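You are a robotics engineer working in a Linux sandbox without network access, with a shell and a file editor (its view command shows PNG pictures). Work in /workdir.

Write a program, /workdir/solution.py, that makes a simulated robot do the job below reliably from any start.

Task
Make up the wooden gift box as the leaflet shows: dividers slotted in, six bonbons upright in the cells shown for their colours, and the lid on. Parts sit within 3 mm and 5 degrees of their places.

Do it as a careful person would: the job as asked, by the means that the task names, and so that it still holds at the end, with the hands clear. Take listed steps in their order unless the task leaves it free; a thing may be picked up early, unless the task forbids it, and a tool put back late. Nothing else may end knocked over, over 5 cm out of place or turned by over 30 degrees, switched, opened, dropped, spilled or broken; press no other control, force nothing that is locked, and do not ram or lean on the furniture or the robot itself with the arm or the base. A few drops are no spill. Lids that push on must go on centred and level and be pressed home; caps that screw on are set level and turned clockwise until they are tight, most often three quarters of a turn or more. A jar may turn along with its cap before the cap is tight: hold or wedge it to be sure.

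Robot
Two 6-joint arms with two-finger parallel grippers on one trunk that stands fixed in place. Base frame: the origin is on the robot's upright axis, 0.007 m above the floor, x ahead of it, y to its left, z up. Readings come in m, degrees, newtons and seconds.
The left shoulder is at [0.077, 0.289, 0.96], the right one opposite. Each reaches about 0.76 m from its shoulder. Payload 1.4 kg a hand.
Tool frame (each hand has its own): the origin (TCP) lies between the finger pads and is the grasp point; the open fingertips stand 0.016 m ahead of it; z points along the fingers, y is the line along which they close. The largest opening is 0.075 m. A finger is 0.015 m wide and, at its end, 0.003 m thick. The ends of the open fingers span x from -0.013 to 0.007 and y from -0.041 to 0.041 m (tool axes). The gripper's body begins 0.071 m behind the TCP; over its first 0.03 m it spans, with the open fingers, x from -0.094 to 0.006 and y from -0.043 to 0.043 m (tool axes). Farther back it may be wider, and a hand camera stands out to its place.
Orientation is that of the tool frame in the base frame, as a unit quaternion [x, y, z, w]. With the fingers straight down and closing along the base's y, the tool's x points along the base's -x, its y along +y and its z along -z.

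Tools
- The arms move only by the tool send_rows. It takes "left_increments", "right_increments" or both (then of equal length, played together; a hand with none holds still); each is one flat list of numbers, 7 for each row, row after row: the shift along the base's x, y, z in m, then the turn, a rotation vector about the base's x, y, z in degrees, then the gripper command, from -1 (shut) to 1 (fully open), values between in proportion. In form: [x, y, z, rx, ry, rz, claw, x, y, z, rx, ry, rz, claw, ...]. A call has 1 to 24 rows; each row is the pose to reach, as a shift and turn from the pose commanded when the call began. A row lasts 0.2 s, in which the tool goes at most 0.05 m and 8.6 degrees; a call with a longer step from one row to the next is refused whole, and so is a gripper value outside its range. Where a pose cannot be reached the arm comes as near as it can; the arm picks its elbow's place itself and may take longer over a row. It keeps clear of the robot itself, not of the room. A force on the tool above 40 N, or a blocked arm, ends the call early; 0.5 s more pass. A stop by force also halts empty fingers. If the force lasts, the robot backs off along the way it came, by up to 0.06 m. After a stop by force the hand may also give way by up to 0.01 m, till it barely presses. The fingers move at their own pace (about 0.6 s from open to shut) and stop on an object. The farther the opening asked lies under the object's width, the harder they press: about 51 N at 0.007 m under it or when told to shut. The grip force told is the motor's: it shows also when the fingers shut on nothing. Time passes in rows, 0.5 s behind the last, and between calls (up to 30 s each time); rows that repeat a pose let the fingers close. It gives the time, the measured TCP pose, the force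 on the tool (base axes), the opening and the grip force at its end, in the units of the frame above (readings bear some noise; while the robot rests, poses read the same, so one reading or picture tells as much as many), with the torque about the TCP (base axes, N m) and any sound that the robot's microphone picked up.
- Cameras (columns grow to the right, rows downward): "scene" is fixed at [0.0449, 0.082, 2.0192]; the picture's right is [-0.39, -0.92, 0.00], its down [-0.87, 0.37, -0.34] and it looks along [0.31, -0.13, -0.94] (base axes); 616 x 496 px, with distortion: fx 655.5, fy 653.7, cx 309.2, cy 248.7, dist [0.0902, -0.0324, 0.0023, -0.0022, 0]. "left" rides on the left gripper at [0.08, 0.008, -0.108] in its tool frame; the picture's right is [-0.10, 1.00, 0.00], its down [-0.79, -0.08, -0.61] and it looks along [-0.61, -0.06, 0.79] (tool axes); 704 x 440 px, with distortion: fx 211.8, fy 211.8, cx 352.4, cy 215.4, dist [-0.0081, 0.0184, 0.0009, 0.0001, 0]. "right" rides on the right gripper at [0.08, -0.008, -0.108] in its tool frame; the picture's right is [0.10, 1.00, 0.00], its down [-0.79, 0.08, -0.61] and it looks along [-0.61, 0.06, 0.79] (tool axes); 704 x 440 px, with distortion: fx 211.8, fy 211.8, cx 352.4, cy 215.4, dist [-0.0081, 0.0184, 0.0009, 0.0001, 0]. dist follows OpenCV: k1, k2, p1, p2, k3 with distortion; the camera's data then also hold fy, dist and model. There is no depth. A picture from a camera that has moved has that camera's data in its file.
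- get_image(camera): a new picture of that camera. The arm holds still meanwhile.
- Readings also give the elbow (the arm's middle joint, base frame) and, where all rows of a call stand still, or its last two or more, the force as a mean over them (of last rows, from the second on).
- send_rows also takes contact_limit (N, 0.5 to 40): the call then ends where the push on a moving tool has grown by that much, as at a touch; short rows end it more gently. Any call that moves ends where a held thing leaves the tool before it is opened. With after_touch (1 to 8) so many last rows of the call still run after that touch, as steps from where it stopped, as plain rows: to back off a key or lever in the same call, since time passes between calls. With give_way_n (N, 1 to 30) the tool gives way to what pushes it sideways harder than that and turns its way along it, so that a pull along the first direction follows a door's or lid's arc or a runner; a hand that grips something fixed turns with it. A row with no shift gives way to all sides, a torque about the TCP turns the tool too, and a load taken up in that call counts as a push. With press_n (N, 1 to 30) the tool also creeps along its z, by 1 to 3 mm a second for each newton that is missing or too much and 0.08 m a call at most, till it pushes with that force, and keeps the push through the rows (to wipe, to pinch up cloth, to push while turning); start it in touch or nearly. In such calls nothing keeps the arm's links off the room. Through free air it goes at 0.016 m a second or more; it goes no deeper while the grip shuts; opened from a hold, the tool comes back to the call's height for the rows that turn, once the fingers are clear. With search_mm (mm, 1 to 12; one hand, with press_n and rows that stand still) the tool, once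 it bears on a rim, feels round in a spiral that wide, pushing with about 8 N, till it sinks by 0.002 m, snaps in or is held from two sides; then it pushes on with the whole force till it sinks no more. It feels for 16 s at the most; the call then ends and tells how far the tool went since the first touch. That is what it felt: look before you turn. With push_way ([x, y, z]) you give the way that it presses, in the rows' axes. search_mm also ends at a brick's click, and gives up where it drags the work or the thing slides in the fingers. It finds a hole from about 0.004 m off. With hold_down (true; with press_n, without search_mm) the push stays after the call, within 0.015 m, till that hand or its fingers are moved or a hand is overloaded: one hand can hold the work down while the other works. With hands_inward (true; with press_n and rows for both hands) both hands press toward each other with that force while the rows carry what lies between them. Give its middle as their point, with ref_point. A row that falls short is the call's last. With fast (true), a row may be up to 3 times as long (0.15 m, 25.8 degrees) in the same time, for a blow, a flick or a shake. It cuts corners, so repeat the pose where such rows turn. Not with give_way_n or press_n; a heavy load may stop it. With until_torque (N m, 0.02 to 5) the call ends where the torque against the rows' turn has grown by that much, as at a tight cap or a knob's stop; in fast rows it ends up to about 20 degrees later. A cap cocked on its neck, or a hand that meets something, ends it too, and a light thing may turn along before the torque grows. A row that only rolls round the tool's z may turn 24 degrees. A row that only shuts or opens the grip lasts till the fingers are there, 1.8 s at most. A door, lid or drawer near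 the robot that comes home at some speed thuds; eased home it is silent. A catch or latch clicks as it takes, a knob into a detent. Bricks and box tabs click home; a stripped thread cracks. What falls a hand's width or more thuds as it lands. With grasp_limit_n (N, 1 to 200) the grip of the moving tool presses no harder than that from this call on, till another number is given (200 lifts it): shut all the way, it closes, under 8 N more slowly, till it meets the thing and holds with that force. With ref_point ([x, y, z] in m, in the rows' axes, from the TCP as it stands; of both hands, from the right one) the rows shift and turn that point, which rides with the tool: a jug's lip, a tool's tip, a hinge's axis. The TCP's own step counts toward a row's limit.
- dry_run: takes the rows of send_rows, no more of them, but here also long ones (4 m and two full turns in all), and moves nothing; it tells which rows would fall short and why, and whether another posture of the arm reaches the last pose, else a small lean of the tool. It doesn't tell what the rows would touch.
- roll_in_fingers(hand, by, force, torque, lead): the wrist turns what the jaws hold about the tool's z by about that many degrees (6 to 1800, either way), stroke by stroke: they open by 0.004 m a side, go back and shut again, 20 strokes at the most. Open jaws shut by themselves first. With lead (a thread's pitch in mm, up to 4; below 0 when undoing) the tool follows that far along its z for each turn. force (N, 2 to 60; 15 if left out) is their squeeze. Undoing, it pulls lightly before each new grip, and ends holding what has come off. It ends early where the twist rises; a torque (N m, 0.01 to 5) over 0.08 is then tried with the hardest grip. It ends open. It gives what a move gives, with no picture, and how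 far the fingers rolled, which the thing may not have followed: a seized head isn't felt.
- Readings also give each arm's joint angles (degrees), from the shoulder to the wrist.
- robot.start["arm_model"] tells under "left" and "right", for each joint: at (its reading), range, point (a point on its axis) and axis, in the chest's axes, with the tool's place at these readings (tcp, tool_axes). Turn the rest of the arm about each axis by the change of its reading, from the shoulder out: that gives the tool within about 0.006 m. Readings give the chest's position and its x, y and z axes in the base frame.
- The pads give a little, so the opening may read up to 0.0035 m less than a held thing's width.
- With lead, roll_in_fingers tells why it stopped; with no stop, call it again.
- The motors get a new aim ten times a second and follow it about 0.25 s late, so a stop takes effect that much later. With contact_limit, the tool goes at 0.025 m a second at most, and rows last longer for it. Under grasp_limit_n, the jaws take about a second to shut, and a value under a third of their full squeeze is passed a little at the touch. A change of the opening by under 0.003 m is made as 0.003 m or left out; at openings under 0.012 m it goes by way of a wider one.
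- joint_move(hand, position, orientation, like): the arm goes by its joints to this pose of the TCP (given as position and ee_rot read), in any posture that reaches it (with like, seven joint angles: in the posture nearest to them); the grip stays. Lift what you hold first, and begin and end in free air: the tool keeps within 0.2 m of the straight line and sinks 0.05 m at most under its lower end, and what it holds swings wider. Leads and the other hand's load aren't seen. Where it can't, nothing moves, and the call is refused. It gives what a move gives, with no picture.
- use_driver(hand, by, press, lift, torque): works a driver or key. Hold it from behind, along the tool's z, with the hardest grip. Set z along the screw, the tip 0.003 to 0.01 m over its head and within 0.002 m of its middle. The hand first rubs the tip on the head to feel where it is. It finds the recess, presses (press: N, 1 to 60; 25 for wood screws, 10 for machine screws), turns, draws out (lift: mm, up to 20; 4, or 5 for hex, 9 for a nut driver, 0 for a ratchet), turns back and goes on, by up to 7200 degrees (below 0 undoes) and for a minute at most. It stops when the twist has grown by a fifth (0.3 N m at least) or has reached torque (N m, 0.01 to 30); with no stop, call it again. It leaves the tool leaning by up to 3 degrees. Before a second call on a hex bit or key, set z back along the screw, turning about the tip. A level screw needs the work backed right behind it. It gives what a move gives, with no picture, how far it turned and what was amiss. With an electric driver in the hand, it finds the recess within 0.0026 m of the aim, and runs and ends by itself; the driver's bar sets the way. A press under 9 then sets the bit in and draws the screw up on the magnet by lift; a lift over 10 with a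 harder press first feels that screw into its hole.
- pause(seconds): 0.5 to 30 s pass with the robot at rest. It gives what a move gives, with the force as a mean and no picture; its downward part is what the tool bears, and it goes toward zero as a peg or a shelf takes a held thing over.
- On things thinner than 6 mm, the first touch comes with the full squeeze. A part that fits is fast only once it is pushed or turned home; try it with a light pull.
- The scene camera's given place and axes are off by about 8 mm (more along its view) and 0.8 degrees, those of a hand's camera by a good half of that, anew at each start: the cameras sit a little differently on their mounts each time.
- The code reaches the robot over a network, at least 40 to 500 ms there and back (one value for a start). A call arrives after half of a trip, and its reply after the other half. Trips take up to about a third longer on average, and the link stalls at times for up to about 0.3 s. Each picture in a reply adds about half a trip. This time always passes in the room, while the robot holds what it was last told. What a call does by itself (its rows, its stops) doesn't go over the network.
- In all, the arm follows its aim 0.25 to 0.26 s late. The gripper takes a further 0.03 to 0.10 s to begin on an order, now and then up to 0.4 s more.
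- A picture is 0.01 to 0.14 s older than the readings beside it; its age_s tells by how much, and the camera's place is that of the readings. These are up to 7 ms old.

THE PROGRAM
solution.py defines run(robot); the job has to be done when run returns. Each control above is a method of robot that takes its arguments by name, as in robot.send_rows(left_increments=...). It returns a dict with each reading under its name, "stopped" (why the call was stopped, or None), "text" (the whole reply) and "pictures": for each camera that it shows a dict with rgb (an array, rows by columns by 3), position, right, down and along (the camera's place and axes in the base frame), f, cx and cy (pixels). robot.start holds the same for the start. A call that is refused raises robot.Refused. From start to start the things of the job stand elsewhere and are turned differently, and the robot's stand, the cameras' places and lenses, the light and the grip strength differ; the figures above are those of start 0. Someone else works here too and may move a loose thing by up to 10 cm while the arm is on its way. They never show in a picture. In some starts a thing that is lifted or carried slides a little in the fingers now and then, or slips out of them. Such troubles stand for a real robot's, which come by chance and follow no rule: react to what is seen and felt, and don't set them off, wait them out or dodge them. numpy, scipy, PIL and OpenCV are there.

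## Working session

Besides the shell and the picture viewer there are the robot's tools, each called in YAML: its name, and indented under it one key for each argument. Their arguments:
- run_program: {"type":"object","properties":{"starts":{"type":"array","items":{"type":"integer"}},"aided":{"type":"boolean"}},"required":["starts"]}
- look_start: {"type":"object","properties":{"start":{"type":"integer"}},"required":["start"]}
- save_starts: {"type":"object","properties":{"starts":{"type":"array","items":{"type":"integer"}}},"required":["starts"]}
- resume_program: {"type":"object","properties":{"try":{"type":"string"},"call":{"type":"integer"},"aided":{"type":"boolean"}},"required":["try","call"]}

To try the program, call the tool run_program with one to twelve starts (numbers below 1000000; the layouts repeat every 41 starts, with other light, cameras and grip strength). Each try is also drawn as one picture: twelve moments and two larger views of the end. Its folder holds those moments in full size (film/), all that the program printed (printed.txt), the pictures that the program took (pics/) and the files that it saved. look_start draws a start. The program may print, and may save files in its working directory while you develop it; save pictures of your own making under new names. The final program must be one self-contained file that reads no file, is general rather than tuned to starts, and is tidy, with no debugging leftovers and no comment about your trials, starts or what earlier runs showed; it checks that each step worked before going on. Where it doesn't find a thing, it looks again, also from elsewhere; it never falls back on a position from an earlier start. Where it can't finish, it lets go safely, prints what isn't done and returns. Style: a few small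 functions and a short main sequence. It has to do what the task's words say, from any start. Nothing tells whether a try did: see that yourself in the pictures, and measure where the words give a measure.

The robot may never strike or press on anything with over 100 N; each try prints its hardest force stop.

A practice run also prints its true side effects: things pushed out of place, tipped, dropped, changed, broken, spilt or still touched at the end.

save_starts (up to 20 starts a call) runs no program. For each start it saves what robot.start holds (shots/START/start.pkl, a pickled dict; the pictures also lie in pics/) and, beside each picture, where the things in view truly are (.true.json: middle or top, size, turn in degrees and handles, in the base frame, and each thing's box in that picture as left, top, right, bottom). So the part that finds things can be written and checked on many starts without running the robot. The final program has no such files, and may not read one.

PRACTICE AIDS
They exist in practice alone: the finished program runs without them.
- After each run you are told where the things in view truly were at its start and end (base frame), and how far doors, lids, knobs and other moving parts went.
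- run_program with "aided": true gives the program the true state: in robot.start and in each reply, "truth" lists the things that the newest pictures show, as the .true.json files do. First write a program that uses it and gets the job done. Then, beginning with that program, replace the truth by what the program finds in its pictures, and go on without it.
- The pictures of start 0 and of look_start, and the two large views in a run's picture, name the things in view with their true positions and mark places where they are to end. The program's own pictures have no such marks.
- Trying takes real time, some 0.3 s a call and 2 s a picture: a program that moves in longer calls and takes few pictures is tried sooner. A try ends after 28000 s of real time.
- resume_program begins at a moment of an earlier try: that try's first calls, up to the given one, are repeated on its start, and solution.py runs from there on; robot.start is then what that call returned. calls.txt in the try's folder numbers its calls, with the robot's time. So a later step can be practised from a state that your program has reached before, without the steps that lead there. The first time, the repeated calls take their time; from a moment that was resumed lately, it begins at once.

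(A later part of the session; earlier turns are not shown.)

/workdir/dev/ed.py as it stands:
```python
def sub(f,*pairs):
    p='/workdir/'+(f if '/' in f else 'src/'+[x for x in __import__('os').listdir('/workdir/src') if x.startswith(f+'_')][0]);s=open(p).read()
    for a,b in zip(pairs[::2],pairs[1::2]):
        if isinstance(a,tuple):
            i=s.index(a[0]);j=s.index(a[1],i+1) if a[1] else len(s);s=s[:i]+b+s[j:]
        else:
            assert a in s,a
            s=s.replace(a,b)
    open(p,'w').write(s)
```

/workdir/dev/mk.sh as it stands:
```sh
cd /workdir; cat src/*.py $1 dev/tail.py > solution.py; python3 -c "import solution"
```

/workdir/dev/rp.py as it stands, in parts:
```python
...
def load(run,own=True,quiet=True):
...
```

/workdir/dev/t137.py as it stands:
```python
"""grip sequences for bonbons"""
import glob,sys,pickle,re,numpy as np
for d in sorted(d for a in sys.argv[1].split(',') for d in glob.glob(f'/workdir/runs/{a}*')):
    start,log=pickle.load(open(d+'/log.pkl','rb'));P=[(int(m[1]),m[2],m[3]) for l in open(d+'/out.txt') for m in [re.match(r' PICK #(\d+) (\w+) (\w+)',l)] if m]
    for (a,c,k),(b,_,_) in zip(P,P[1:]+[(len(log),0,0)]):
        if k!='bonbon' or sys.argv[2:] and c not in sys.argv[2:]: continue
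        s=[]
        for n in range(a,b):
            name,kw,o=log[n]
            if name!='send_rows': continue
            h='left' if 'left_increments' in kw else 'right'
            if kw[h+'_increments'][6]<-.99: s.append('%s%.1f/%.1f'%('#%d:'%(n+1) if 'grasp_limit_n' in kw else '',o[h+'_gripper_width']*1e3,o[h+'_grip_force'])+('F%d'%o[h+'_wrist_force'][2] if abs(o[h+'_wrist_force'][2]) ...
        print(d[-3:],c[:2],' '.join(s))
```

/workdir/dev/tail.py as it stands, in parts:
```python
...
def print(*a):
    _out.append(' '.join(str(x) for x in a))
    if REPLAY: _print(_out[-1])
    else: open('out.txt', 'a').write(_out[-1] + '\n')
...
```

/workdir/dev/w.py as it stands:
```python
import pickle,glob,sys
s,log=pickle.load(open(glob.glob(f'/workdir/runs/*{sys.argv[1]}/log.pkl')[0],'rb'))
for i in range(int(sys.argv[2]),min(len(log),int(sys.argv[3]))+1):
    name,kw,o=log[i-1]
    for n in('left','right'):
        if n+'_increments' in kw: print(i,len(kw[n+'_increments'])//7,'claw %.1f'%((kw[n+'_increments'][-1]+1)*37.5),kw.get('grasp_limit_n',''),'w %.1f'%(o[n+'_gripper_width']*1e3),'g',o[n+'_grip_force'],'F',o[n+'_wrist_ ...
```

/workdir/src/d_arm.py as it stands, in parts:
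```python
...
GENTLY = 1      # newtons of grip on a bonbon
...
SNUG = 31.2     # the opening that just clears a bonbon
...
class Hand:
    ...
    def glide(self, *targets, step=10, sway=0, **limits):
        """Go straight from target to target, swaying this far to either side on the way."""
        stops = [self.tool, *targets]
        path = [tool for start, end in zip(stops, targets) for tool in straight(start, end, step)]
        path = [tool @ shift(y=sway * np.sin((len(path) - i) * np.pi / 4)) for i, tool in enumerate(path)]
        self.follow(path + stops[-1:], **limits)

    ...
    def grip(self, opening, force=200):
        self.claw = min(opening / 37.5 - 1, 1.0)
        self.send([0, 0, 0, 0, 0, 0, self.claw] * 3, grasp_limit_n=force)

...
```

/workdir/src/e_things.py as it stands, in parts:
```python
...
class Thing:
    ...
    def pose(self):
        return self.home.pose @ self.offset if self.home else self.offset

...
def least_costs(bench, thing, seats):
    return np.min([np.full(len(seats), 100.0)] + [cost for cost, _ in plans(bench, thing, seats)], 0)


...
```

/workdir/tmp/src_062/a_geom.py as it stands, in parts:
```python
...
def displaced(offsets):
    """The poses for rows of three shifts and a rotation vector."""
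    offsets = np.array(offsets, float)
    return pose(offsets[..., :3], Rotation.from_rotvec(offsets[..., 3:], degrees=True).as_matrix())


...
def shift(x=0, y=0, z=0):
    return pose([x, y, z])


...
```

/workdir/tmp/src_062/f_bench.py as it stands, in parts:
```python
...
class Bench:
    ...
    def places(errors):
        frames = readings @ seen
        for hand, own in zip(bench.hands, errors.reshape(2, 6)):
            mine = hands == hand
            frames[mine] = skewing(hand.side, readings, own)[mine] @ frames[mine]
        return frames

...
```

```bash
cd /workdir/dev; PYTHONPATH=. python3 - <<'E'
from ed import sub
sub('e', '''(0, 5, 10, 20), (12, 2, 0.5, 0)''', '''(-3, 0, 5, 10, 20), (40, 12, 2, 0.5, 0)''',
'''[0] < 100
''', '''[0] < 30
''')
sub('g', '''    here &= not any(hand.held for hand in bench.hands)
    costs += np.where(here, 0, 8 + least_costs(bench, tipped, places))
''', '''    here &= not any(hand.held for hand in bench.hands)
    places[here] = tipped.pose
    costs += np.where(here, 0, 8 + least_costs(bench, tipped, places))
    costs += sum(6 * (norm((places - tool)[:, :2, 3], axis=1) < 30) for tool in tipped.misses)
''')
E
cd ..; sh dev/mk.sh; grep -n "is_feasible" src/*.py; for r in 299 305 306; do echo == $r; grep -v "^  #" runs/062_start$r/out.txt | cut -c1-130 | awk '!/^ SEAT/ || $5>2 {print}' | head -40; done
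```

```text
src/e_things.py:102:def is_feasible(bench, part):
src/g_steps.py:476:    if not is_feasible(bench, part):
src/g_steps.py:536:        part.done = error < allowed or error < 2.7 and not is_feasible(bench, part)
== 299
 SURVEY #22 table 724.7 [array([ 0.9,  1.3,  0.2,  3.3,  0.9, -1.6]), array([0.4, 0.7, 0.5, 1.5, 0. , 1.5])] missing []
 PICK #22 long divider left at [299.2 226.5 737.3] tilt 10 yaw -13 to yaw -96 roll 0
 PICK #52 short divider left at [288.9 187.9 738.6] tilt 10 yaw -13 to yaw -5 roll 0
 PICK #81 short divider right at [281.  148.8 738.7] tilt 20 yaw 167 to yaw -6 roll 0
 PICK #112 green bonbon right at [ 384.2 -187.7  727.7] tilt 20 yaw -1 to yaw 85 roll 8
 PICK #140 brown bonbon left at [ 347.5 -113.8  727.7] tilt 15 yaw -1 to yaw -5 roll 0
 PICK #168 pink bonbon right at [ 439.4 -206.7  727.7] tilt 15 yaw 2 to yaw 85 roll 8
 PICK #196 orange bonbon right at [ 458.3 -152.1  727.7] tilt 20 yaw 2 to yaw 85 roll -8
 PICK #228 white bonbon right at [ 494.3 -225.8  727.7] tilt 15 yaw 2 to yaw -5 roll 0
 SEAT #270 short divider 6.0 [ 0. -0.  0.  0. -0. -5.] T[-0.2  1.1  0. ] 0 0.00
 PICK #270 short divider left at [427.4  12.2 729. ] tilt 20 yaw -10 to yaw -5 roll 0
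 SEAT #316 short divider 3.9 [-0.   0.   0.  -0.   0.   3.2] T[0.3 0.  0. ] 2 0.00
 PICK #316 short divider left at [428.2  58.4 731.2] tilt 20 yaw -3 to yaw -6 roll 0
 SEAT #384 white bonbon 3.1 [ 0.9 -3.1] T[ 0.9 -2.6  0.5] 0 1.00
 PICK #384 white bonbon left at [447.   31.1 731.4] tilt 15 yaw -95 to yaw -5 roll 8
 PICK #444 purple bonbon right at [ 403.5 -133.6  727.7] tilt 15 yaw 2 to yaw 84 roll -8
 PICK #519 lid left at [541.5 227.5 723. ] tilt 20 yaw -89 to yaw -95 roll 0
   #539 TEXT ["left joints allow a turn about the tool's z of: [50.0, -190.0]", "stopped in row 11 (left hand): the force on the t
 SEAT #544 lid 0.4 [-1.2  1.4  0.4 -0.1 -0.1 -0.1] T[-0.1  1.   0.5] 0 0.86
Done. Seen off their places by: long divider 0.0, short divider 1.2, short divider 0.0, green bonbon 0.8, brown bonbon 0.4, pink b
END calls 547 pics 176 t 1371.4 cpu 89
== 305
 SURVEY #22 table 728.6 [array([-1. ,  0.9, -0.2, -2.9, -0.2,  0.5]), array([-1.2,  1.8, -1. ,  1.4, -0.7, -0.7])] missing []
 CARRY box [616 -10 137] [ 460  -20 -165]
 PICK #22 box left at [616.3 -10.9 728.9] tilt 40 yaw -42 to yaw -42 roll 0
 PICK #39 long divider left at [423.7 156.5 739.8] tilt 20 yaw -23 to yaw 15 roll 0
 PICK #66 short divider left at [409.3 118.5 740.2] tilt 20 yaw -22 to yaw -75 roll 0
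 PICK #97 short divider left at [394.3  81.6 740.8] tilt 20 yaw -23 to yaw -74 roll 0
 PICK #126 green bonbon right at [ 500.3 -222.7  731.6] tilt 15 yaw -0 to yaw 14 roll -8
 SEAT #160 green bonbon 2.7 [ 2.6 -1.2] T[ 2.5 -1.1 -0.5] 0 1.00
 PICK #160 green bonbon left at [402.  -41.  734.9] tilt 15 yaw 13 to yaw 13 roll -8
 PICK #202 brown bonbon right at [ 440.3 -164.6  731.6] tilt 15 yaw -1 to yaw 103 roll 0
 SEAT #232 brown bonbon 2.5 [1.2 0.4] T[ 2.1  1.  -0.5] 0 1.00
 PICK #232 brown bonbon left at [442.1 -28.2 734.6] tilt 15 yaw -77 to yaw -77 roll 0
 PICK #277 pink bonbon right at [ 559.6 -223.   731.6] tilt 20 yaw -1 to yaw 13 roll -8
 PICK #333 orange bonbon right at [ 558.1 -164.3  731.6] tilt 15 yaw -0 to yaw 13 roll 8
 PICK #360 white bonbon right at [ 617.6 -221.6  731.6] tilt 25 yaw -2 to yaw 103 roll 0
 PICK #386 purple bonbon right at [ 500.3 -164.9  731.6] tilt 15 yaw -0 to yaw 13 roll 8
 PICK #445 lid left at [575.  209.4 726. ] tilt 0 yaw -20 to yaw -77 roll 0
Trying again: the lid is not where it was
 BACK #450
 PICK #451 lid left at [582.7 264.  726.6] tilt 25 yaw 71 to yaw 13 roll 0
Trying again: the box is not where it was
 BACK #464
   #479 TEXT ["left joints allow a turn about the tool's z of: [180.0, -60.0]", "stopped in row 13 (left hand): the force on the t
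 SEAT #484 lid 0.5 [ 1.5 -2.6  0.5 -0.4 -0.1  0.6] T[-0.3 -1.   0.5] 0 0.80
Done. Seen off their places by: long divider 0.0, short divider 0.3, short divider 0.0, green bonbon 1.4, brown bonbon 0.3, pink b
END calls 487 pics 154 t 1138.0 cpu 103
== 306
 SURVEY #21 table 740.8 [array([ 0.5,  0. ,  1.2, -0.1,  2. ,  3.4]), array([ 0.5,  1.2, -0.5, -1.6,  0.7, -1. ])] missing []
 PICK #21 long divider left at [426.6 356.  753.1] tilt 20 yaw 17 to yaw -11 roll 0
 PICK #49 short divider left at [436.3 318.8 754.6] tilt 20 yaw 17 to yaw -102 roll 0
 PICK #78 short divider left at [448.  280.9 754.2] tilt 20 yaw 17 to yaw -100 roll 0
 PICK #109 green bonbon left at [ 489.4 -103.1  743.8] tilt 25 yaw -13 to yaw -11 roll -8
 PICK #142 brown bonbon left at [432.6 -44.2 743.8] tilt 15 yaw -0 to yaw -101 roll 0
 SEAT #178 brown bonbon 2.1 [ 2.3 -1.1] T[1.1 0.3 0.5] 0 0.96
 PICK #178 pink bonbon left at [ 547.6 -103.7  743.8] tilt 35 yaw -28 to yaw -12 roll -8
 SEAT #211 pink bonbon 2.5 [2.8 0.5] T[2.7 0.5 0.5] 0 0.88
 PICK #211 pink bonbon left at [523.1  72.  748.8] tilt 20 yaw -11 to yaw -11 roll -8
 PICK #258 orange bonbon right at [547.7 -45.9 743.8] tilt 25 yaw 2 to yaw -12 roll 8
Trying again: the orange bonbon is not where it was
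 BACK #264
 PICK #265 orange bonbon left at [525.  -62.8 743.5] tilt 25 yaw -59 to yaw -12 roll 8
 PICK #322 white bonbon right at [ 604.  -104.2  743.8] tilt 30 yaw 17 to yaw 78 roll -8
 PICK #376 purple bonbon left at [490.7 -44.7 743.8] tilt 20 yaw -58 to yaw -12 roll 8
 SEAT #407 purple bonbon 2.2 [-2.1 -0.2] T[-1.5  0.8  0.5] 0 0.98
 PICK #407 purple bonbon left at [526.9 114.6 748.5] tilt 15 yaw -12 to yaw -12 roll 8
 PICK #461 lid left at [597.9 311.  740.7] tilt 25 yaw 52 to yaw -12 roll 0
   #484 TEXT ["left joints allow a turn about the tool's z of: [140.0, -100.0]", "stopped in row 11 (left hand): the force on the 
 SEAT #489 lid 0.3 [ 1.7 -3.1  0.3 -0.3 -0.1  0. ] T[-0.   0.   0.5] 0 0.94
Done. Seen off their places by: long divider 0.0, short divider 0.0, short divider 0.3, green bonbon 1.8, brown bonbon 2.0, pink b
END calls 491 pics 164 t 1119.9 cpu 77
```

```bash
cd /workdir; cat dev/x7.py; sh dev/mk.sh dev/x7.py
```

```text
_pick0, _dropped = pick, set()
def pick(bench, thing, plan):
    _pick0(bench, thing, plan)
    if thing.round and thing.name not in _dropped:
        _dropped.add(thing.name); hand = plan.hand; _rng = np.random.default_rng(int(hand.reading[0, 3] * 10) + REC.n)
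        share = _rng.uniform(0, 1.05)
        goal = (bench.box.pose @ thing.seat)[:3, 3]
        x, y, _ = hand.tool[:3, 3] + share * (goal - hand.tool[:3, 3])
        tilt = np.degrees(np.arcsin(plan.hold.tool[0, 2]))
        for _ in range(300):
            tool = hand_pose(x, y, bench.table + 62, _rng.uniform(-110, 110), _rng.choice([-25, 55]))
            if slack(hand.side, tool) > 3: break
        else: tool = pose([x, y, bench.table + 76], hand.tool[:3, :3])
        bench.go(hand, tool, 90)
        hand.grip(40, GENTLY); hand.grip(0, GENTLY)
        print(' DROP', thing.name, '%.2f' % share)
        raise Trouble("test drop")
```

run_program:
  starts: [308,309,310]
  aided: true

```text
start 308: the program ran to its end; ended at 462 s after 207 calls; force stops 0; side effects: none; picture: runs/064_start308/film.png
truly, at the start (base frame, m): wooden gift box middle [0.372, 0.094, 0.752], turned 37.0 degrees; long divider middle [0.317, 0.327, 0.753], turned 3.0 degrees; short divider middle [0.319, 0.287, 0.753], turned 3.0 degrees; short divider middle [0.322, 0.247, 0.753], turned 3.0 degrees; brown bonbon middle [0.235, -0.054, 0.749], turned 90.0 degrees; purple bonbon middle [0.293, -0.055, 0.749], turned 90.0 degrees; green bonbon middle [0.292, -0.113, 0.749], turned 90.0 degrees; orange bonbon middle [0.351, -0.055, 0.749], turned 90.0 degrees; pink bonbon middle [0.35, -0.113, 0.749], turned 90.0 degrees; white bonbon middle [0.408, -0.113, 0.749], turned 90.0 degrees; gift box lid middle [0.5, 0.276, 0.747], turned -90.0 degrees; slat rack middle [0.319, 0.287, 0.741], turned -87.0 degrees; yellow bonbon middle [0.234, -0.112, 0.749], turned 90.0 degrees; bonbon dish middle [0.322, -0.084, 0.736], turned -90.0 degrees; blue bonbon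 middle [0.409, -0.055, 0.749], turned 90.0 degrees; gift box leaflet middle [0.696, 0.056, 0.865], turned -83.0 degrees
truly, at the end (base frame, m): wooden gift box middle [0.355, 0.095, 0.752], turned 37.0 degrees; long divider middle [0.355, 0.094, 0.746], turned 37.0 degrees; short divider middle [0.338, 0.081, 0.746], turned -63.0 degrees; short divider middle [0.373, 0.108, 0.746], turned -44.0 degrees; brown bonbon middle [0.235, -0.054, 0.749], turned 90.0 degrees; purple bonbon middle [0.293, -0.055, 0.749], turned 90.0 degrees; green bonbon middle [0.374, 0.139, 0.75], turned -54.0 degrees; orange bonbon middle [0.351, -0.055, 0.749], turned 90.0 degrees; pink bonbon middle [0.35, -0.113, 0.749], turned 90.0 degrees; white bonbon middle [0.408, -0.113, 0.749], turned 90.0 degrees; gift box lid middle [0.5, 0.276, 0.747], turned -90.0 degrees; blue bonbon middle [0.409, -0.055, 0.749], turned 90.0 degrees; bonbon dish middle [0.322, -0.084, 0.736], turned -90.0 degrees; slat rack middle [0.319, 0.288, 0.741], turned -87.0 degrees; yellow bonbon middle [0.234, -0.112, 0.749], turned 90.0 degrees; gift box leaflet middle [0.696, 0.056, 0.865], turned -83.0 degrees
_rotvec
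ValueError: Expected `rot_vec` to have shape (3,) or (N, 3), got (1, 4, 3)

END calls 207 pics 69 t 462.0 cpu 87

start 309: the program ran to its end; ended at 835 s after 306 calls; force stops 0; side effects: none; picture: runs/064_start309/film.png
truly, at the start (base frame, m): wooden gift box middle [0.462, -0.053, 0.751], turned 89.0 degrees; long divider middle [0.427, 0.164, 0.752], turned 0.0 degrees; short divider middle [0.428, 0.124, 0.752], turned 0.0 degrees; short divider middle [0.428, 0.084, 0.752], turned 0.0 degrees; brown bonbon middle [0.409, -0.187, 0.748], turned 86.0 degrees; purple bonbon middle [0.466, -0.191, 0.748], turned 86.0 degrees; green bonbon middle [0.463, -0.249, 0.748], turned 86.0 degrees; orange bonbon middle [0.524, -0.195, 0.748], turned 86.0 degrees; pink bonbon middle [0.521, -0.253, 0.748], turned 86.0 degrees; white bonbon middle [0.578, -0.256, 0.748], turned 86.0 degrees; gift box lid middle [0.647, 0.104, 0.745], turned -109.0 degrees; slat rack middle [0.428, 0.124, 0.74], turned -90.0 degrees; yellow bonbon middle [0.405, -0.245, 0.748], turned 86.0 degrees
truly, at the end (base frame, m): wooden gift box middle [0.456, -0.043, 0.751], turned 90.0 degrees; long divider middle [0.456, -0.043, 0.745], turned -90.0 degrees; short divider middle [0.456, -0.065, 0.745], turned -10.0 degrees; short divider middle [0.456, -0.02, 0.745], turned 0.0 degrees; brown bonbon middle [0.433, -0.043, 0.749], turned 174.0 degrees; purple bonbon middle [0.466, -0.191, 0.748], turned 86.0 degrees; green bonbon middle [0.431, 0.002, 0.749], turned 15.0 degrees; orange bonbon middle [0.524, -0.195, 0.748], turned 86.0 degrees; pink bonbon middle [0.432, -0.087, 0.749], turned 167.0 degrees; white bonbon middle [0.578, -0.256, 0.748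], turned 86.0 degrees; gift box lid middle [0.647, 0.104, 0.745], turned -109.0 degrees; slat rack middle [0.427, 0.123, 0.74], turned -90.0 degrees; yellow bonbon middle [0.405, -0.245, 0.748], turned 86.0 degrees; bonbon dish middle [0.494, -0.222, 0.735], turned -94.0 degrees; blue bonbon middle [0.582, -0.199, 0.748], turned 86.0 degrees; gift box leaflet middle [0.833, -0.064, 0.864], turned -100.0 degrees
_rotvec
ValueError: Expected `rot_vec` to have shape (3,) or (N, 3), got (1, 4, 3)

END calls 306 pics 90 t 833.9 cpu 85

start 310: the program ran to its end; ended at 915 s after 384 calls; force stops 0; side effects: bonbon dark broken; picture: runs/064_start310/film.png
truly, at the start (base frame, m): wooden gift box middle [0.307, 0.037, 0.75], turned 96.0 degrees; long divider middle [0.309, 0.276, 0.751], turned 4.0 degrees; short divider middle [0.312, 0.236, 0.751], turned 4.0 degrees; short divider middle [0.314, 0.197, 0.751], turned 4.0 degrees; brown bonbon middle [0.363, -0.125, 0.747], turned 97.0 degrees; purple bonbon middle [0.42, -0.118, 0.747], turned 97.0 degrees; green bonbon middle [0.427, -0.175, 0.747], turned 97.0 degrees; orange bonbon middle [0.478, -0.111, 0.747], turned 97.0 degrees; pink bonbon middle [0.485, -0.168, 0.747], turned 97.0 degrees; white bonbon middle [0.542, -0.161, 0.747], turned 97.0 degrees; gift box lid middle [0.495, 0.096, 0.745], turned -97.0 degrees; slat rack middle [0.312, 0.236, 0.739], turned -86.0 degrees; yellow bonbon middle [0.37, -0.182, 0.747], turned 97.0 degrees; bonbon dish middle [0.452, -0.143, 0.734], turned -83.0 degrees; blue bonbon middle [0.535, -0.104, 0.747], turned 97.0 degrees
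truly, at the end (base frame, m): wooden gift box middle [0.298, 0.043, 0.75], turned 96.0 degrees; long divider middle [0.298, 0.043, 0.744], turned -84.0 degrees; short divider middle [0.301, 0.021, 0.744], turned 5.0 degrees; short divider middle [0.296, 0.066, 0.744], turned 6.0 degrees; brown bonbon middle [0.275, 0.048, 0.748], turned 31.0 degrees; purple bonbon middle [0.425, -0.12, 0.747], turned 104.0 degrees; green bonbon middle [0.27, 0.083, 0.748], turned -80.0 degrees; orange bonbon middle [0.478, -0.111, 0.747], turned 97.0 degrees; pink bonbon middle [0.485, -0.168, 0.747], turned 97.0 degrees; white bonbon middle [0.542, -0.161, 0.747], turned 97.0 degrees; gift box lid middle [0.495, 0.096, 0.745], turned -97.0 degrees; slat rack middle [0.312, 0.237, 0.739], turned -85.0 degrees; bonbon dish middle [0.452, -0.143, 0.734], turned -83.0 degrees; yellow bonbon middle [0.369, -0.183, 0.747], turned 97.0 degrees; blue bonbon middle [0.535, -0.104, 0.747], turned 97.0 degrees; gift box leaflet middle [0.746, 0.128, 0.863], turned -101.0 degrees
otvec
ValueError: Expected `rot_vec` to have shape (3,) or (N, 3), got (1, 4, 3)

END calls 384 pics 109 t 914.4 cpu 115
```

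```bash
cd /workdir/dev; PYTHONPATH=. python3 - <<'E'
from ed import sub
sub('a', '''    return pose(offsets[..., :3], Rotation.from_rotvec(offsets[..., 3:], degrees=True).as_matrix())
''', '''    axes = Rotation.from_rotvec(offsets[..., 3:].reshape(-1, 3), degrees=True).as_matrix()
    return pose(offsets[..., :3], axes.reshape(offsets.shape[:-1] + (3, 3)))
''')
E
cd ..; dev/r 064; python3 dev/t137.py 064_start310 brown; grep -v "^  #" runs/064_start310/out.txt | cut -c1-150 | sed -n '5,70p'
```

```text
064_start308 !test drop#123; CARRY tipped bonbon [387 77 -53] [304 175 135]; !left hand was stopped: stopped in row 4 (l#146; CARRY tipped bonbon [387 77 -53] [304 175 135]; gr207 3.0/3.0; ValueError: Expected `rot_vec` to have shape (3,) or (N, 3),
064_start309 !test drop#128; gr163 1.2/2.7; gr178 1.3/2.7; !test drop#192; CARRY tipped bonbon [ 419 -192 52] [340 -13 75]; .gr285 1.2/2.7; .!test drop#303; ValueError: Expected `rot_vec` to have shape (3,) or (N, 3),
064_start310 !test drop#125; !green is not where it was#133; CARRY tipped bonbon [ 383 -149 85] [380 95 89]; .sh206 0.3/0.7 TILT4; .!test drop#229; CARRY tipped bonbon [267 -10 -83] [ 269 -116 -105]; CARRY tipped bonbon [ 275 -138 -46] [ 269 -116 -105]; br384 7.9/7.4; ValueError: Expected `rot_vec` to have shape (3,) or (N, 3),
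310 br #222:25.8/4.7 #224:26.9/1.6 26.9/1.6 26.9/1.5 26.9/1.2 #229:0.0/31.3 #230:0.0/31.6 0.0/31.9 0.0/31.1 0.0/31.7
310 br #360:26.2/4.8F9 #362:25.5/5.4F4 #364:26.2/4.4F10 #366:25.8/4.1F5 25.8/4.1 25.8/4.4 25.8/4.7 25.8/3.8 25.8/3.9 25.8/4.2
 SEAT #80 short divider 0.3 [ 0.  -0.   0.   0.   0.   0.3] T[-0.  -0.9  0. ] 0 0.00
 PICK #80 short divider left at [304.  198.9 733.6] tilt 15 yaw 4 to yaw 5 roll 0
 SEAT #108 short divider 0.3 [ 0.   0.  -0.  -0.  -0.   0.2] T[ 0.3 -0.1  0. ] 0 0.00
 PICK #108 green bonbon right at [ 418.1 -176.4  723.2] tilt 15 yaw 1 to yaw 96 roll 8
 DROP green bonbon 0.39
Trying again: test drop
 BACK #125
 SEEK #129 gr [354 -81] ('gr', [384, -149, -142], '') 1.11 t0 ('T', [397, -150, 749], 88)
 PICK #129 green bonbon right at [ 384.8 -149.7  723.7] tilt 15 yaw -7 to yaw 96 roll 8
Trying again: the green bonbon is not where it was
 BACK #133
 SEEK #136 gr [ 384 -149] ('ti', [383, -149, 85], '') 1.04 t88 ('T', [397, -150, 749], 88)
 CARRY tipped bonbon [ 383 -149   85] [380  95  89]
 PICK #136 tipped bonbon right at [ 383.3 -149.4  724.8] tilt -0 yaw -4 to yaw 6 roll 0
 PICK #153 tipped bonbon left at [382.8  95.3 726.7] tilt -38 yaw -90 to yaw -84 roll 0
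 SEEK #173 gr [385  91] ('gr', [387, 84, 55], '') 1.23 t0 ('T', [400, 86, 743], 0)
 PICK #173 green bonbon left at [387.9  84.2 726.1] tilt 15 yaw -4 to yaw -84 roll -8
 SEAT #202 green bonbon 1.8 [ 1.4 -0.6] T[ 1.7 -1.2  0.5] 0 0.82
 SEAT #204 long divider 0.0 [-0.  0.  0.  0. -0. -0.] T[-0.  0.  0.] 0 0.00
 SEAT #206 short divider 0.3 [ 0.  -0.   0.   0.  -0.   0.2] T[0.7 0.  0. ] 4 0.00
 SEAT #209 short divider 0.6 [-0.  -0.   0.  -0.   0.   0.5] T[ 0.3 -0.1  0. ] 0 0.00
 SEAT #211 green bonbon 1.9 [ 1.7 -0.3] T[ 1.7 -1.2  0.5] 0 0.88
 PICK #211 brown bonbon left at [ 352.5 -125.6  723.2] tilt 15 yaw 1 to yaw -83 roll -8
 DROP brown bonbon 0.81
Trying again: test drop
 BACK #229
 SEEK #239 br [272  12] ('ti', [267, -10, -83], 'boxed') 0.86 t88 ('T', [282, -8, 748], 109)
 CARRY tipped bonbon [267 -10 -83] [ 269 -116 -105]
 PICK #239 tipped bonbon right at [267.1 -10.5 725.3] tilt -10 yaw 96 to yaw -84 roll 8
 PICK #259 tipped bonbon right at [ 271.3 -112.2  718.1] tilt -38 yaw 75 to yaw -84 roll 0
 SEEK #279 br [ 272 -111] ('ti', [283, -133, -72], '') 1.30 t111 ('T', [297, -131, 743], 109)
 PICK #279 tipped bonbon right at [ 283.4 -133.9  718.6] tilt -38 yaw 108 to yaw -84 roll 0
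 SEEK #304 br [ 277 -122] ('ti', [275, -138, -46], '') 1.13 t88 ('T', [290, -138, 743], 89)
 CARRY tipped bonbon [ 275 -138  -46] [ 269 -116 -105]
 PICK #304 tipped bonbon right at [ 276.  -138.2  721.9] tilt -10 yaw 134 to yaw -84 roll 0
 PICK #325 tipped bonbon right at [ 269.9 -114.7  716.5] tilt -38 yaw 75 to yaw -84 roll 0
 SEEK #345 br [ 269 -110] ('br', [274, -93, -119], '') 1.24 t0 ('T', [288, -91, 743], 0)
 PICK #345 brown bonbon left at [274.3 -93.8 718.4] tilt 15 yaw -45 to yaw -84 roll -8
 SEAT #384 brown bonbon 7.9 [-7.9  1.5] T[-7.4  0.1  0.5] 1 0.82
Traceback (most recent call last):
  File "solution.py", line 1742, in run
    try: _run(REC)
         ~~~~^^^^^
  File "solution.py", line 1688, in run
    fill(bench, contents)
    ~~~~^^^^^^^^^^^^^^^^^
  File "solution.py", line 1634, in fill
    handled = [install(bench, part) for part in parts if not bench.mishaps]
               ~~~~~~~^^^^^^^^^^^^^
  File "solution.py", line 1620, in install
    persist(put_in, bench, part)
    ~~~~~~~^^^^^^^^^^^^^^^^^^^^^
  File "solution.py", line 1609, in persist
    return step(bench, *arguments)
  File "solution.py", line 1562, in put_in
    if not is_feasible(bench, part):
           ~~~~~~~~~~~^^^^^^^^^^^^^
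  File "solution.py", line 893, in is_feasible
    return least_costs(bench, part, np.array([bench.box.pose @ part.seat]))[0] < 30
           ~~~~~~~~~~~^^^^^^^^^^^^^^^^^^^^^^^^^^^^^^^^^^^^^^^^^^^^^^^^^^^^^
  File "solution.py", line 889, in least_costs
    return np.min([np.full(len(seats), 100.0)] + [cost for cost, _ in plans(bench, thing, seats)], 0)
                                                                      ~~~~~^^^^^^^^^^^^^^^^^^^^^
  File "solution.py", line 867, in plans
    costs = strain(hand, frames @ facings @ hold.tool) + [hold.cost + abs(heading(t)) / 200 for t in tools]
            ~~~~~~^^^^^^^^^^^^^^^^^^^^^^^^^^^^^^^^^^^^
```

```bash
cd /workdir; python3 dev/w.py 064_start310 346 384; sed -n '/PICK #345/,/SEAT #384/p' runs/064_start310/out.txt | cut -c1-200; python3 dev/w.py 064_start310 239 345 | awk '$5==1 && $4==0'; grep -A3 "#146 TEXT" runs/064_start308/out.txt | cut -c1-400
```

```text
346 3 claw 44.4 200 w 44.5 g 0.1 F [0.2, 1.1, 0.5] z 810.6
347 15 claw 44.4  w 44.5 g 0.2 F [-0.4, 0.5, -1.0] z 810.1
348 15 claw 44.4  w 44.5 g 0.1 F [-0.1, -0.8, 0.7] z 787.1
350 4 claw 44.4  w 44.5 g 0.1 F [-1.5, 1.3, 0.3] z 781.8
351 17 claw 44.4  w 44.5 g 0.2 F [-0.6, 1.0, 4.1] z 759.1
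353 10 claw 44.4  w 44.5 g 0.1 F [-0.5, -1.0, 7.2] z 758.9
355 11 claw 44.4  w 44.5 g 0.0 F [-1.5, 3.2, 6.0] z 759.0
357 11 claw 44.4  w 44.5 g 0.0 F [0.0, -1.1, 9.3] z 758.9
359 3 claw 31.2 200 w 31.3 g 0.1 F [-0.4, 0.0, 6.2] z 757.9
360 3 claw 0.0 1 w 26.2 g 4.8 F [0.9, 0.0, 9.4] z 757.7
361 3 claw 31.2 200 w 30.9 g 0.0 F [-1.0, 2.8, 5.8] z 758.1
362 3 claw 0.0 1 w 25.5 g 5.4 F [-0.8, 0.5, 4.9] z 757.9
363 3 claw 31.2 200 w 31.3 g 0.0 F [-0.7, -0.4, 6.8] z 758.3
364 3 claw 0.0 1 w 26.2 g 4.4 F [0.6, 0.5, 10.1] z 757.8
365 3 claw 31.2 200 w 31.3 g 0.1 F [-2.5, 1.6, 5.5] z 758.4
366 3 claw 0.0 1 w 25.8 g 4.1 F [0.5, -1.0, 5.6] z 758.1
367 7 claw 0.0  w 25.8 g 4.1 F [-0.3, -0.3, -0.9] z 768.1
368 20 claw 0.0  w 25.8 g 4.4 F [0.9, -0.9, -0.8] z 811.2
370 13 claw 0.0  w 25.8 g 4.7 F [-0.6, -0.4, -0.2] z 813.7
372 18 claw 0.0  w 25.8 g 3.8 F [0.3, 0.2, 0.7] z 784.9
374 13 claw 0.0  w 25.8 g 3.9 F [0.2, 0.2, 1.5] z 767.7
376 11 claw 0.0  w 25.8 g 4.2 F [-0.3, -0.4, 1.3] z 765.8
378 3 claw 30.2 1 w 29.9 g 0.0 F [0.3, 0.7, 1.6] z 765.7
379 3 claw 30.2 200 w 29.9 g 0.1 F [-0.9, -0.4, 0.9] z 765.7
380 10 claw 30.2  w 29.9 g 0.0 F [0.2, 1.4, -0.7] z 808.6
382 16 claw 30.2  w 29.9 g 0.0 F [-1.4, 0.9, 0.3] z 810.1
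383 16 claw 30.2  w 29.9 g 0.0 F [-1.3, 0.9, -0.3] z 810.9
 PICK #345 brown bonbon left at [274.3 -93.8 718.4] tilt 15 yaw -45 to yaw -84 roll -8
  #349 brown bonbon [-7.9  3.8 29.5  0.2 -0.1  0.2] q 0.84 F [ 0 -1  1] z -7.0
  #352 brown bonbon [ 1.5 -1.9 -1.2  0.1  0.1 -0. ] q 0.73 F [-1  1  4] z -4.5
  #354 brown bonbon [ 0.7 -1.7 -1.   0.2  0.2  0.2] q 0.78 F [ 0 -1  7] z -5.0
  #356 brown bonbon [ 0.7 -1.8 -0.8 -0.1  0.2 -0.1] q 0.76 F [-2  3  6] z -5.1
  #358 brown bonbon [ 0.1 -0.5 -0.7 -0.3  0.3  0.5] q 0.76 F [ 0 -1  9] z -5.2
  #369 [-4.7 -2.4 46.1  0.8  0.6  0.3] T[-10.7  -2.6  52.5] 1 q 0.98 0.32 slid [ 0.   1.5 -0.1] F-1 w25.8
  #371 [-0.3  1.6 49.   0.4  0.2  0.2] T[-6.2  2.  54.5] 1 q 0.98 0.22 slid [ 0.   1.5 -0.1] F0 w25.8
  #373 [-0.9  0.1 20.4  0.   0.5  0.2] T[-6.4 -0.  26.5] 1 q 0.98 0.45 slid [ 0.   1.5 -0.1] F1 w25.8
  #375 [0.2 0.8 3.4 0.2 0.1 0.2] T[-6.3  1.   9.5] 1 q 0.99 0.47 slid [ 0.   1.5 -0.1] F2 w25.8
  #377 [-0.1  0.5  1.4  0.2  0.1  0.2] T[-6.3  1.   7.5] 1 q 0.99 0.52 slid [ 0.   1.5 -0.1] F1 w25.8
  #384 box [ -23.2   -5.    51.9   23.    -8.5 -165.3] q 0.98 F [-1  1  0] z -0.2
 SEAT #384 brown bonbon 7.9 [-7.9  1.5] T[-7.4  0.1  0.5] 1 0.82
252 3 claw 0.0 1 w 28.6 g 1.1 F [-0.4, -1.0, 1.4] z 763.7
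269 3 claw 0.0 1 w 27.5 g 0.5 F [0.2, -0.5, 1.0] z 759.7
294 3 claw 0.0 1 w 26.5 g 4.4 F [1.1, 0.4, 1.8] z 753.6
296 3 claw 0.0 1 w 27.5 g 1.1 F [0.2, 0.3, 0.2] z 753.3
315 3 claw 0.0 1 w 26.5 g 4.8 F [-0.4, -0.3, 1.0] z 752.7
317 3 claw 0.0 1 w 27.9 g 1.5 F [0.3, 0.4, 0.1] z 752.7
335 3 claw 0.0 1 w 27.9 g 0.8 F [-0.6, 0.2, 0.4] z 756.9
   #146 TEXT ["left joints allow a turn about the tool's z of: [190.0, -50.0]", 'stopped in row 4 (left hand): the held thing left the tool; the commanded pose is now the measured one']
Trying again: the left hand was stopped: stopped in row 4 (left hand): the held thing left the tool; the commanded pose is now the measured one
 BACK #146
 CARRY tipped bonbon [387  77 -53] [304 175 135]
```

```bash
cd /workdir; V='(3,(252,90,452,250),3)' timeout 550 python3 dev/rp.py 064_start310 345 349 352 358 369 384
```

```text
(no output)
```

View /workdir/tmp/a.png

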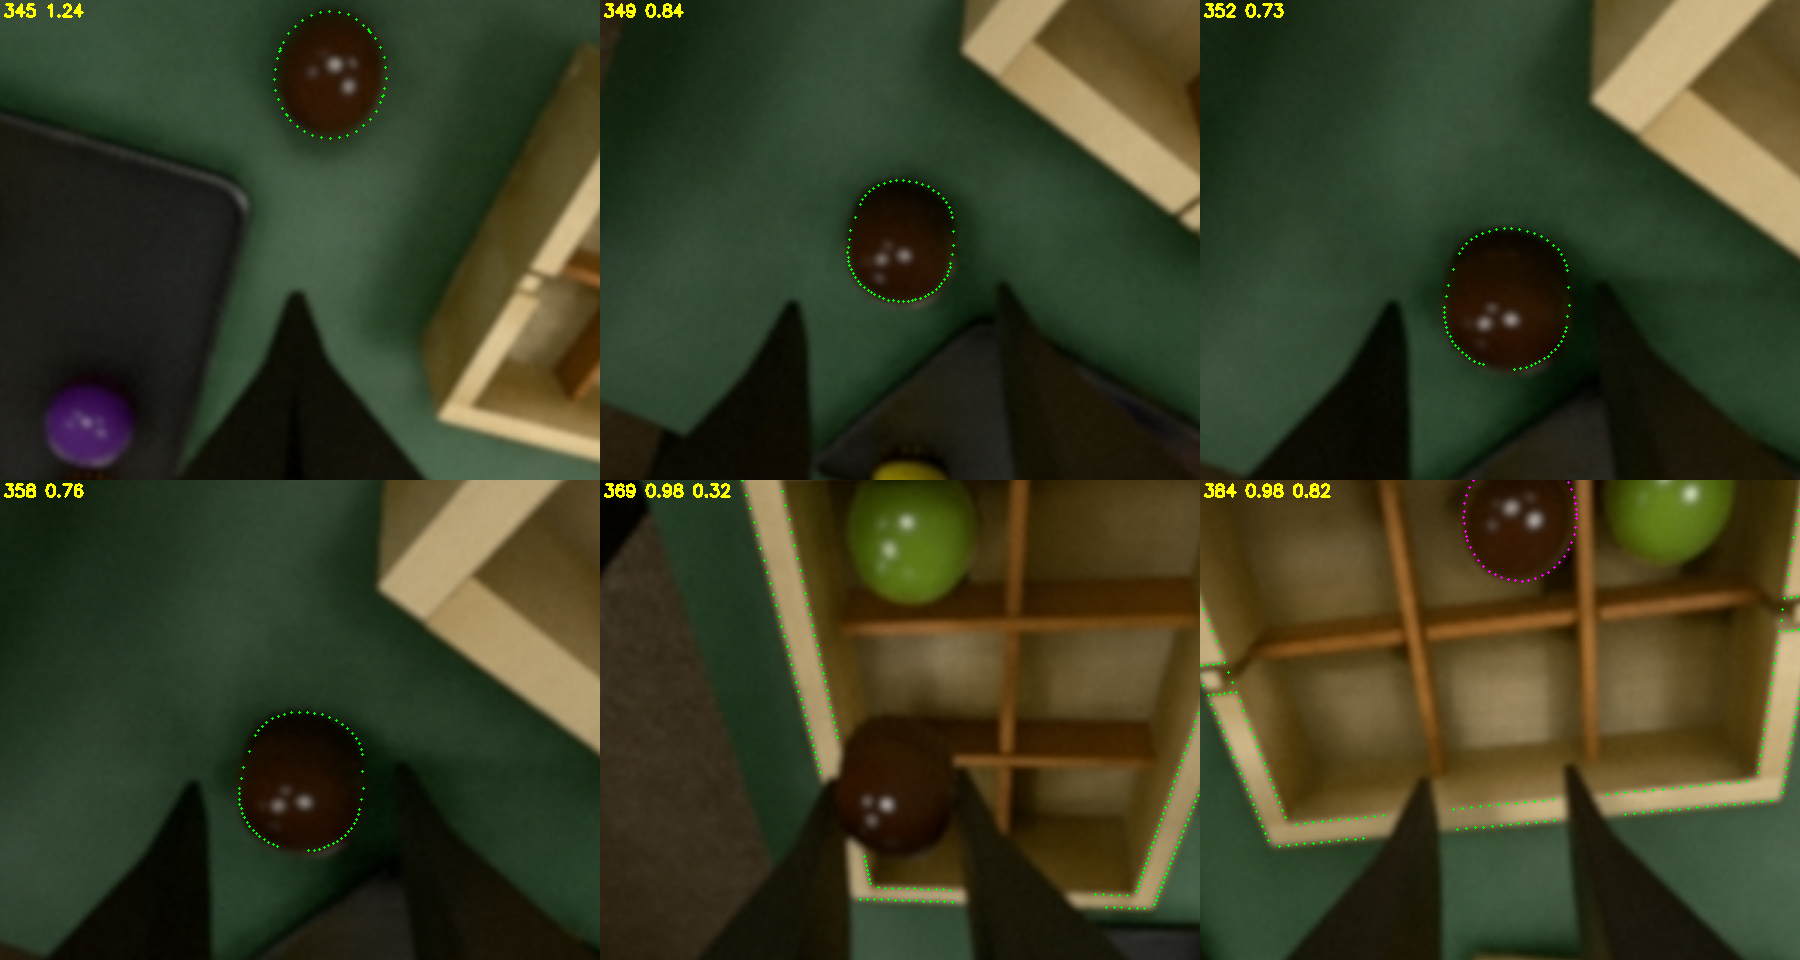

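```bash
cd /workdir; cat > dev/t147.py <<'E'
import pickle,glob,sys,re,collections,numpy as np
R=[]
for f in sorted(glob.glob('/workdir/runs/0[456]*/log.pkl')):
    if int(f.split('/')[-2][:3]) in (58,59,60,63): continue
    s,log=pickle.load(open(f,'rb'))
    for i,(name,kw,o) in enumerate(log):
        if name!='send_rows' or kw.get('grasp_limit_n')!=1 or i<3: continue
        n='left' if 'left_increments' in kw else 'right'
        p=log[i-1]
        if kw[n+'_increments'][-1]>-0.99 or p[0]!='send_rows' or p[1].get('grasp_limit_n')!=200 or log[i-2][0]!='get_image': continue
        if o[n+'_gripper_width']<0.015: continue
        R.append((f.split('/')[-2],i+1,log[i-3][2][n+'_wrist_force'][2],p[2][n+'_wrist_force'][2],o[n+'_wrist_force'][2],o[n+'_grip_force'],o[n+'_gripper_width']*1e3))
A=np.array([r[2:] for r in R]); F=A[:,:2].mean(1); print(len(A))
for lo,hi in ((-20,-2),(-2,0),(0,1),(1,2),(2,3),(3,4),(4,6),(6,30)):
    m=(F>=lo)&(F<hi)
    if m.any(): print(lo,hi,m.sum(),'firm %.2f'%(A[m,3]>4.2).mean(),'mean %.1f max %.1f'%(A[m,3].mean(),A[m,3].max()))
for r in R:
    if r[2]+r[3]>7: print(r)
E
timeout 550 python3 dev/t147.py
```

```text
800
-2 0 49 firm 0.27 mean 3.3 max 5.6
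0 1 575 firm 0.19 mean 3.1 max 20.8
1 2 166 firm 0.16 mean 3.2 max 6.6
2 3 4 firm 0.00 mean 1.4 max 2.5
3 4 1 firm 1.00 mean 5.1 max 5.1
4 6 1 firm 1.00 mean 5.6 max 5.6
6 30 4 firm 0.25 mean 2.4 max 4.8
('051_start262', 196, 8.9, 0.9, -0.4, 5.6, 28.8)
('053_start267', 172, 7.7, 8.2, 7.8, 1.6, 31.4)
('057_start294', 237, 6.3, 0.9, 3.4, 5.1, 24.9)
('061_start297', 888, 9.8, 7.5, 9.3, 0.0, 27.900000000000002)
('061_start297', 1212, 13.8, 11.8, 9.4, 3.1, 24.6)
('064_start310', 360, 9.3, 6.2, 9.4, 4.8, 26.200000000000003)
```

```bash
cd /workdir/dev; PYTHONPATH=. python3 - <<'E'
from ed import sub
sub('d', '''        self.squeeze = reply[self.name + "_grip_force"]
''', '''        self.squeeze, self.push = reply[self.name + "_grip_force"], reply[self.name + "_wrist_force"][2]
''', '''            self.grip(SNUG)
            self.grip(0, GENTLY)
''', '''            self.grip(SNUG)
            if self.push > 4:       # fingertips that drag on something close with a jerk
                self.glide(shift(z=min(self.push + 1, 8)) @ self.tool)
            self.grip(0, GENTLY)
''')
E
cd ..; sh dev/mk.sh dev/x7.py
```

```text
(no output)
```

run_program:
  starts: [308,309,310]
  aided: true

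```text
start 308: the program ran to its end; ended at 2057 s after 919 calls; force stops 0; side effects: none; picture: runs/065_start308/film.png
truly, at the start (base frame, m): wooden gift box middle [0.372, 0.094, 0.752], turned 37.0 degrees; long divider middle [0.317, 0.327, 0.753], turned 3.0 degrees; short divider middle [0.319, 0.287, 0.753], turned 3.0 degrees; short divider middle [0.322, 0.247, 0.753], turned 3.0 degrees; brown bonbon middle [0.235, -0.054, 0.749], turned 90.0 degrees; purple bonbon middle [0.293, -0.055, 0.749], turned 90.0 degrees; green bonbon middle [0.292, -0.113, 0.749], turned 90.0 degrees; orange bonbon middle [0.351, -0.055, 0.749], turned 90.0 degrees; pink bonbon middle [0.35, -0.113, 0.749], turned 90.0 degrees; white bonbon middle [0.408, -0.113, 0.749], turned 90.0 degrees; gift box lid middle [0.5, 0.276, 0.747], turned -90.0 degrees; slat rack middle [0.319, 0.287, 0.741], turned -87.0 degrees; yellow bonbon middle [0.234, -0.112, 0.749], turned 90.0 degrees; bonbon dish middle [0.322, -0.084, 0.736], turned -90.0 degrees; blue bonbon middle [0.409, -0.055, 0.749], turned 90.0 degrees; gift box leaflet middle [0.696, 0.056, 0.865], turned -83.0 degrees
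truly, at the end (base frame, m): wooden gift box middle [0.371, 0.105, 0.752], turned 35.0 degrees; gift box lid middle [0.371, 0.105, 0.78], turned 34.0 degrees; slat rack middle [0.319, 0.287, 0.741], turned -87.0 degrees; yellow bonbon middle [0.234, -0.114, 0.749], turned 90.0 degrees; bonbon dish middle [0.321, -0.086, 0.736], turned -90.0 degrees; blue bonbon middle [0.413, -0.051, 0.749], turned 97.0 degrees
pink bonbon 1.3, orange bonbon 1.0, white bonbon 2.4, purple bonbon 0.1, lid 0.6
END calls 919 pics 277 t 2057.3 cpu 148

start 309: the program ran to its end; ended at 1499 s after 513 calls; force stops 0; side effects: bonbon matcha broken; picture: runs/065_start309/film.png
truly, at the start (base frame, m): wooden gift box middle [0.462, -0.053, 0.751], turned 89.0 degrees; long divider middle [0.427, 0.164, 0.752], turned 0.0 degrees; short divider middle [0.428, 0.124, 0.752], turned 0.0 degrees; short divider middle [0.428, 0.084, 0.752], turned 0.0 degrees; brown bonbon middle [0.409, -0.187, 0.748], turned 86.0 degrees; purple bonbon middle [0.466, -0.191, 0.748], turned 86.0 degrees; green bonbon middle [0.463, -0.249, 0.748], turned 86.0 degrees; orange bonbon middle [0.524, -0.195, 0.748], turned 86.0 degrees; pink bonbon middle [0.521, -0.253, 0.748], turned 86.0 degrees; white bonbon middle [0.578, -0.256, 0.748], turned 86.0 degrees; gift box lid middle [0.647, 0.104, 0.745], turned -109.0 degrees; slat rack middle [0.428, 0.124, 0.74], turned -90.0 degrees; yellow bonbon middle [0.405, -0.245, 0.748], turned 86.0 degrees
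truly, at the end (base frame, m): wooden gift box middle [0.452, -0.043, 0.751], turned 90.0 degrees; long divider middle [0.452, -0.043, 0.745], turned -90.0 degrees; short divider middle [0.452, -0.065, 0.745], turned -1.0 degrees; short divider middle [0.452, -0.021, 0.745], turned 0.0 degrees; brown bonbon middle [0.452, -0.081, 0.767], turned 70.0 degrees; purple bonbon middle [0.468, -0.191, 0.748], turned 87.0 degrees; green bonbon middle [0.429, 0.001, 0.747], turned -10.0 degrees; orange bonbon middle [0.524, -0.195, 0.748], turned 86.0 degrees; pink bonbon middle [0.521, -0.253, 0.748], turned 86.0 degrees; white bonbon middle [0.578, -0.256, 0.748], turned 86.0 degrees; gift box lid middle [0.647, 0.104, 0.745], turned -109.0 degrees; yellow bonbon middle [0.396, -0.244, 0.748], turned 85.0 degrees; bonbon dish middle [0.494, -0.222, 0.735], turned -94.0 degrees; slat rack middle [0.427, 0.123, 0.74], turned -90.0 degrees; blue bonbon middle [0.582, -0.199, 0.748], turned 86.0 degrees
lace: brown bonbon, pink bonbon, orange bonbon, white bonbon, purple bonbon, lid
END calls 513 pics 161 t 1498.5 cpu 111

start 310: the program ran to its end; ended at 573 s after 240 calls; force stops 0; side effects: none; picture: runs/065_start310/film.png
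truly, at the start (base frame, m): wooden gift box middle [0.307, 0.037, 0.75], turned 96.0 degrees; long divider middle [0.309, 0.276, 0.751], turned 4.0 degrees; short divider middle [0.312, 0.236, 0.751], turned 4.0 degrees; short divider middle [0.314, 0.197, 0.751], turned 4.0 degrees; brown bonbon middle [0.363, -0.125, 0.747], turned 97.0 degrees; purple bonbon middle [0.42, -0.118, 0.747], turned 97.0 degrees; green bonbon middle [0.427, -0.175, 0.747], turned 97.0 degrees; orange bonbon middle [0.478, -0.111, 0.747], turned 97.0 degrees; pink bonbon middle [0.485, -0.168, 0.747], turned 97.0 degrees; white bonbon middle [0.542, -0.161, 0.747], turned 97.0 degrees; gift box lid middle [0.495, 0.096, 0.745], turned -97.0 degrees; slat rack middle [0.312, 0.236, 0.739], turned -86.0 degrees; yellow bonbon middle [0.37, -0.182, 0.747], turned 97.0 degrees; bonbon dish middle [0.452, -0.143, 0.734], turned -83.0 degrees; blue bonbon middle [0.535, -0.104, 0.747], turned 97.0 degrees
truly, at the end (base frame, m): wooden gift box middle [0.296, 0.046, 0.75], turned 97.0 degrees; long divider middle [0.296, 0.046, 0.744], turned -83.0 degrees; short divider middle [0.299, 0.024, 0.744], turned 2.0 degrees; short divider middle [0.294, 0.068, 0.744], turned 7.0 degrees; brown bonbon middle [0.273, 0.0, 0.75], turned 162.0 degrees; purple bonbon middle [0.42, -0.118, 0.747], turned 97.0 degrees; green bonbon middle [0.269, 0.086, 0.748], turned 84.0 degrees; orange bonbon middle [0.478, -0.111, 0.747], turned 97.0 degrees; pink bonbon middle [0.485, -0.168, 0.747], turned 97.0 degrees; white bonbon middle [0.542, -0.161, 0.747], turned 97.0 degrees; gift box lid middle [0.495, 0.096, 0.745], turned -97.0 degrees; slat rack middle [0.312, 0.237, 0.739], turned -85.0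 degrees; yellow bonbon middle [0.37, -0.182, 0.747], turned 97.0 degrees; bonbon dish middle [0.452, -0.143, 0.734], turned -83.0 degrees; price rail middle [0.58, 0.628, 0.756], turned 3.0 degrees; cross brace middle [0.577, 0.674, 0.762], turned 3.0 degrees
n place: brown bonbon, pink bonbon, orange bonbon, white bonbon, purple bonbon, lid
END calls 240 pics 74 t 572.7 cpu 99
```

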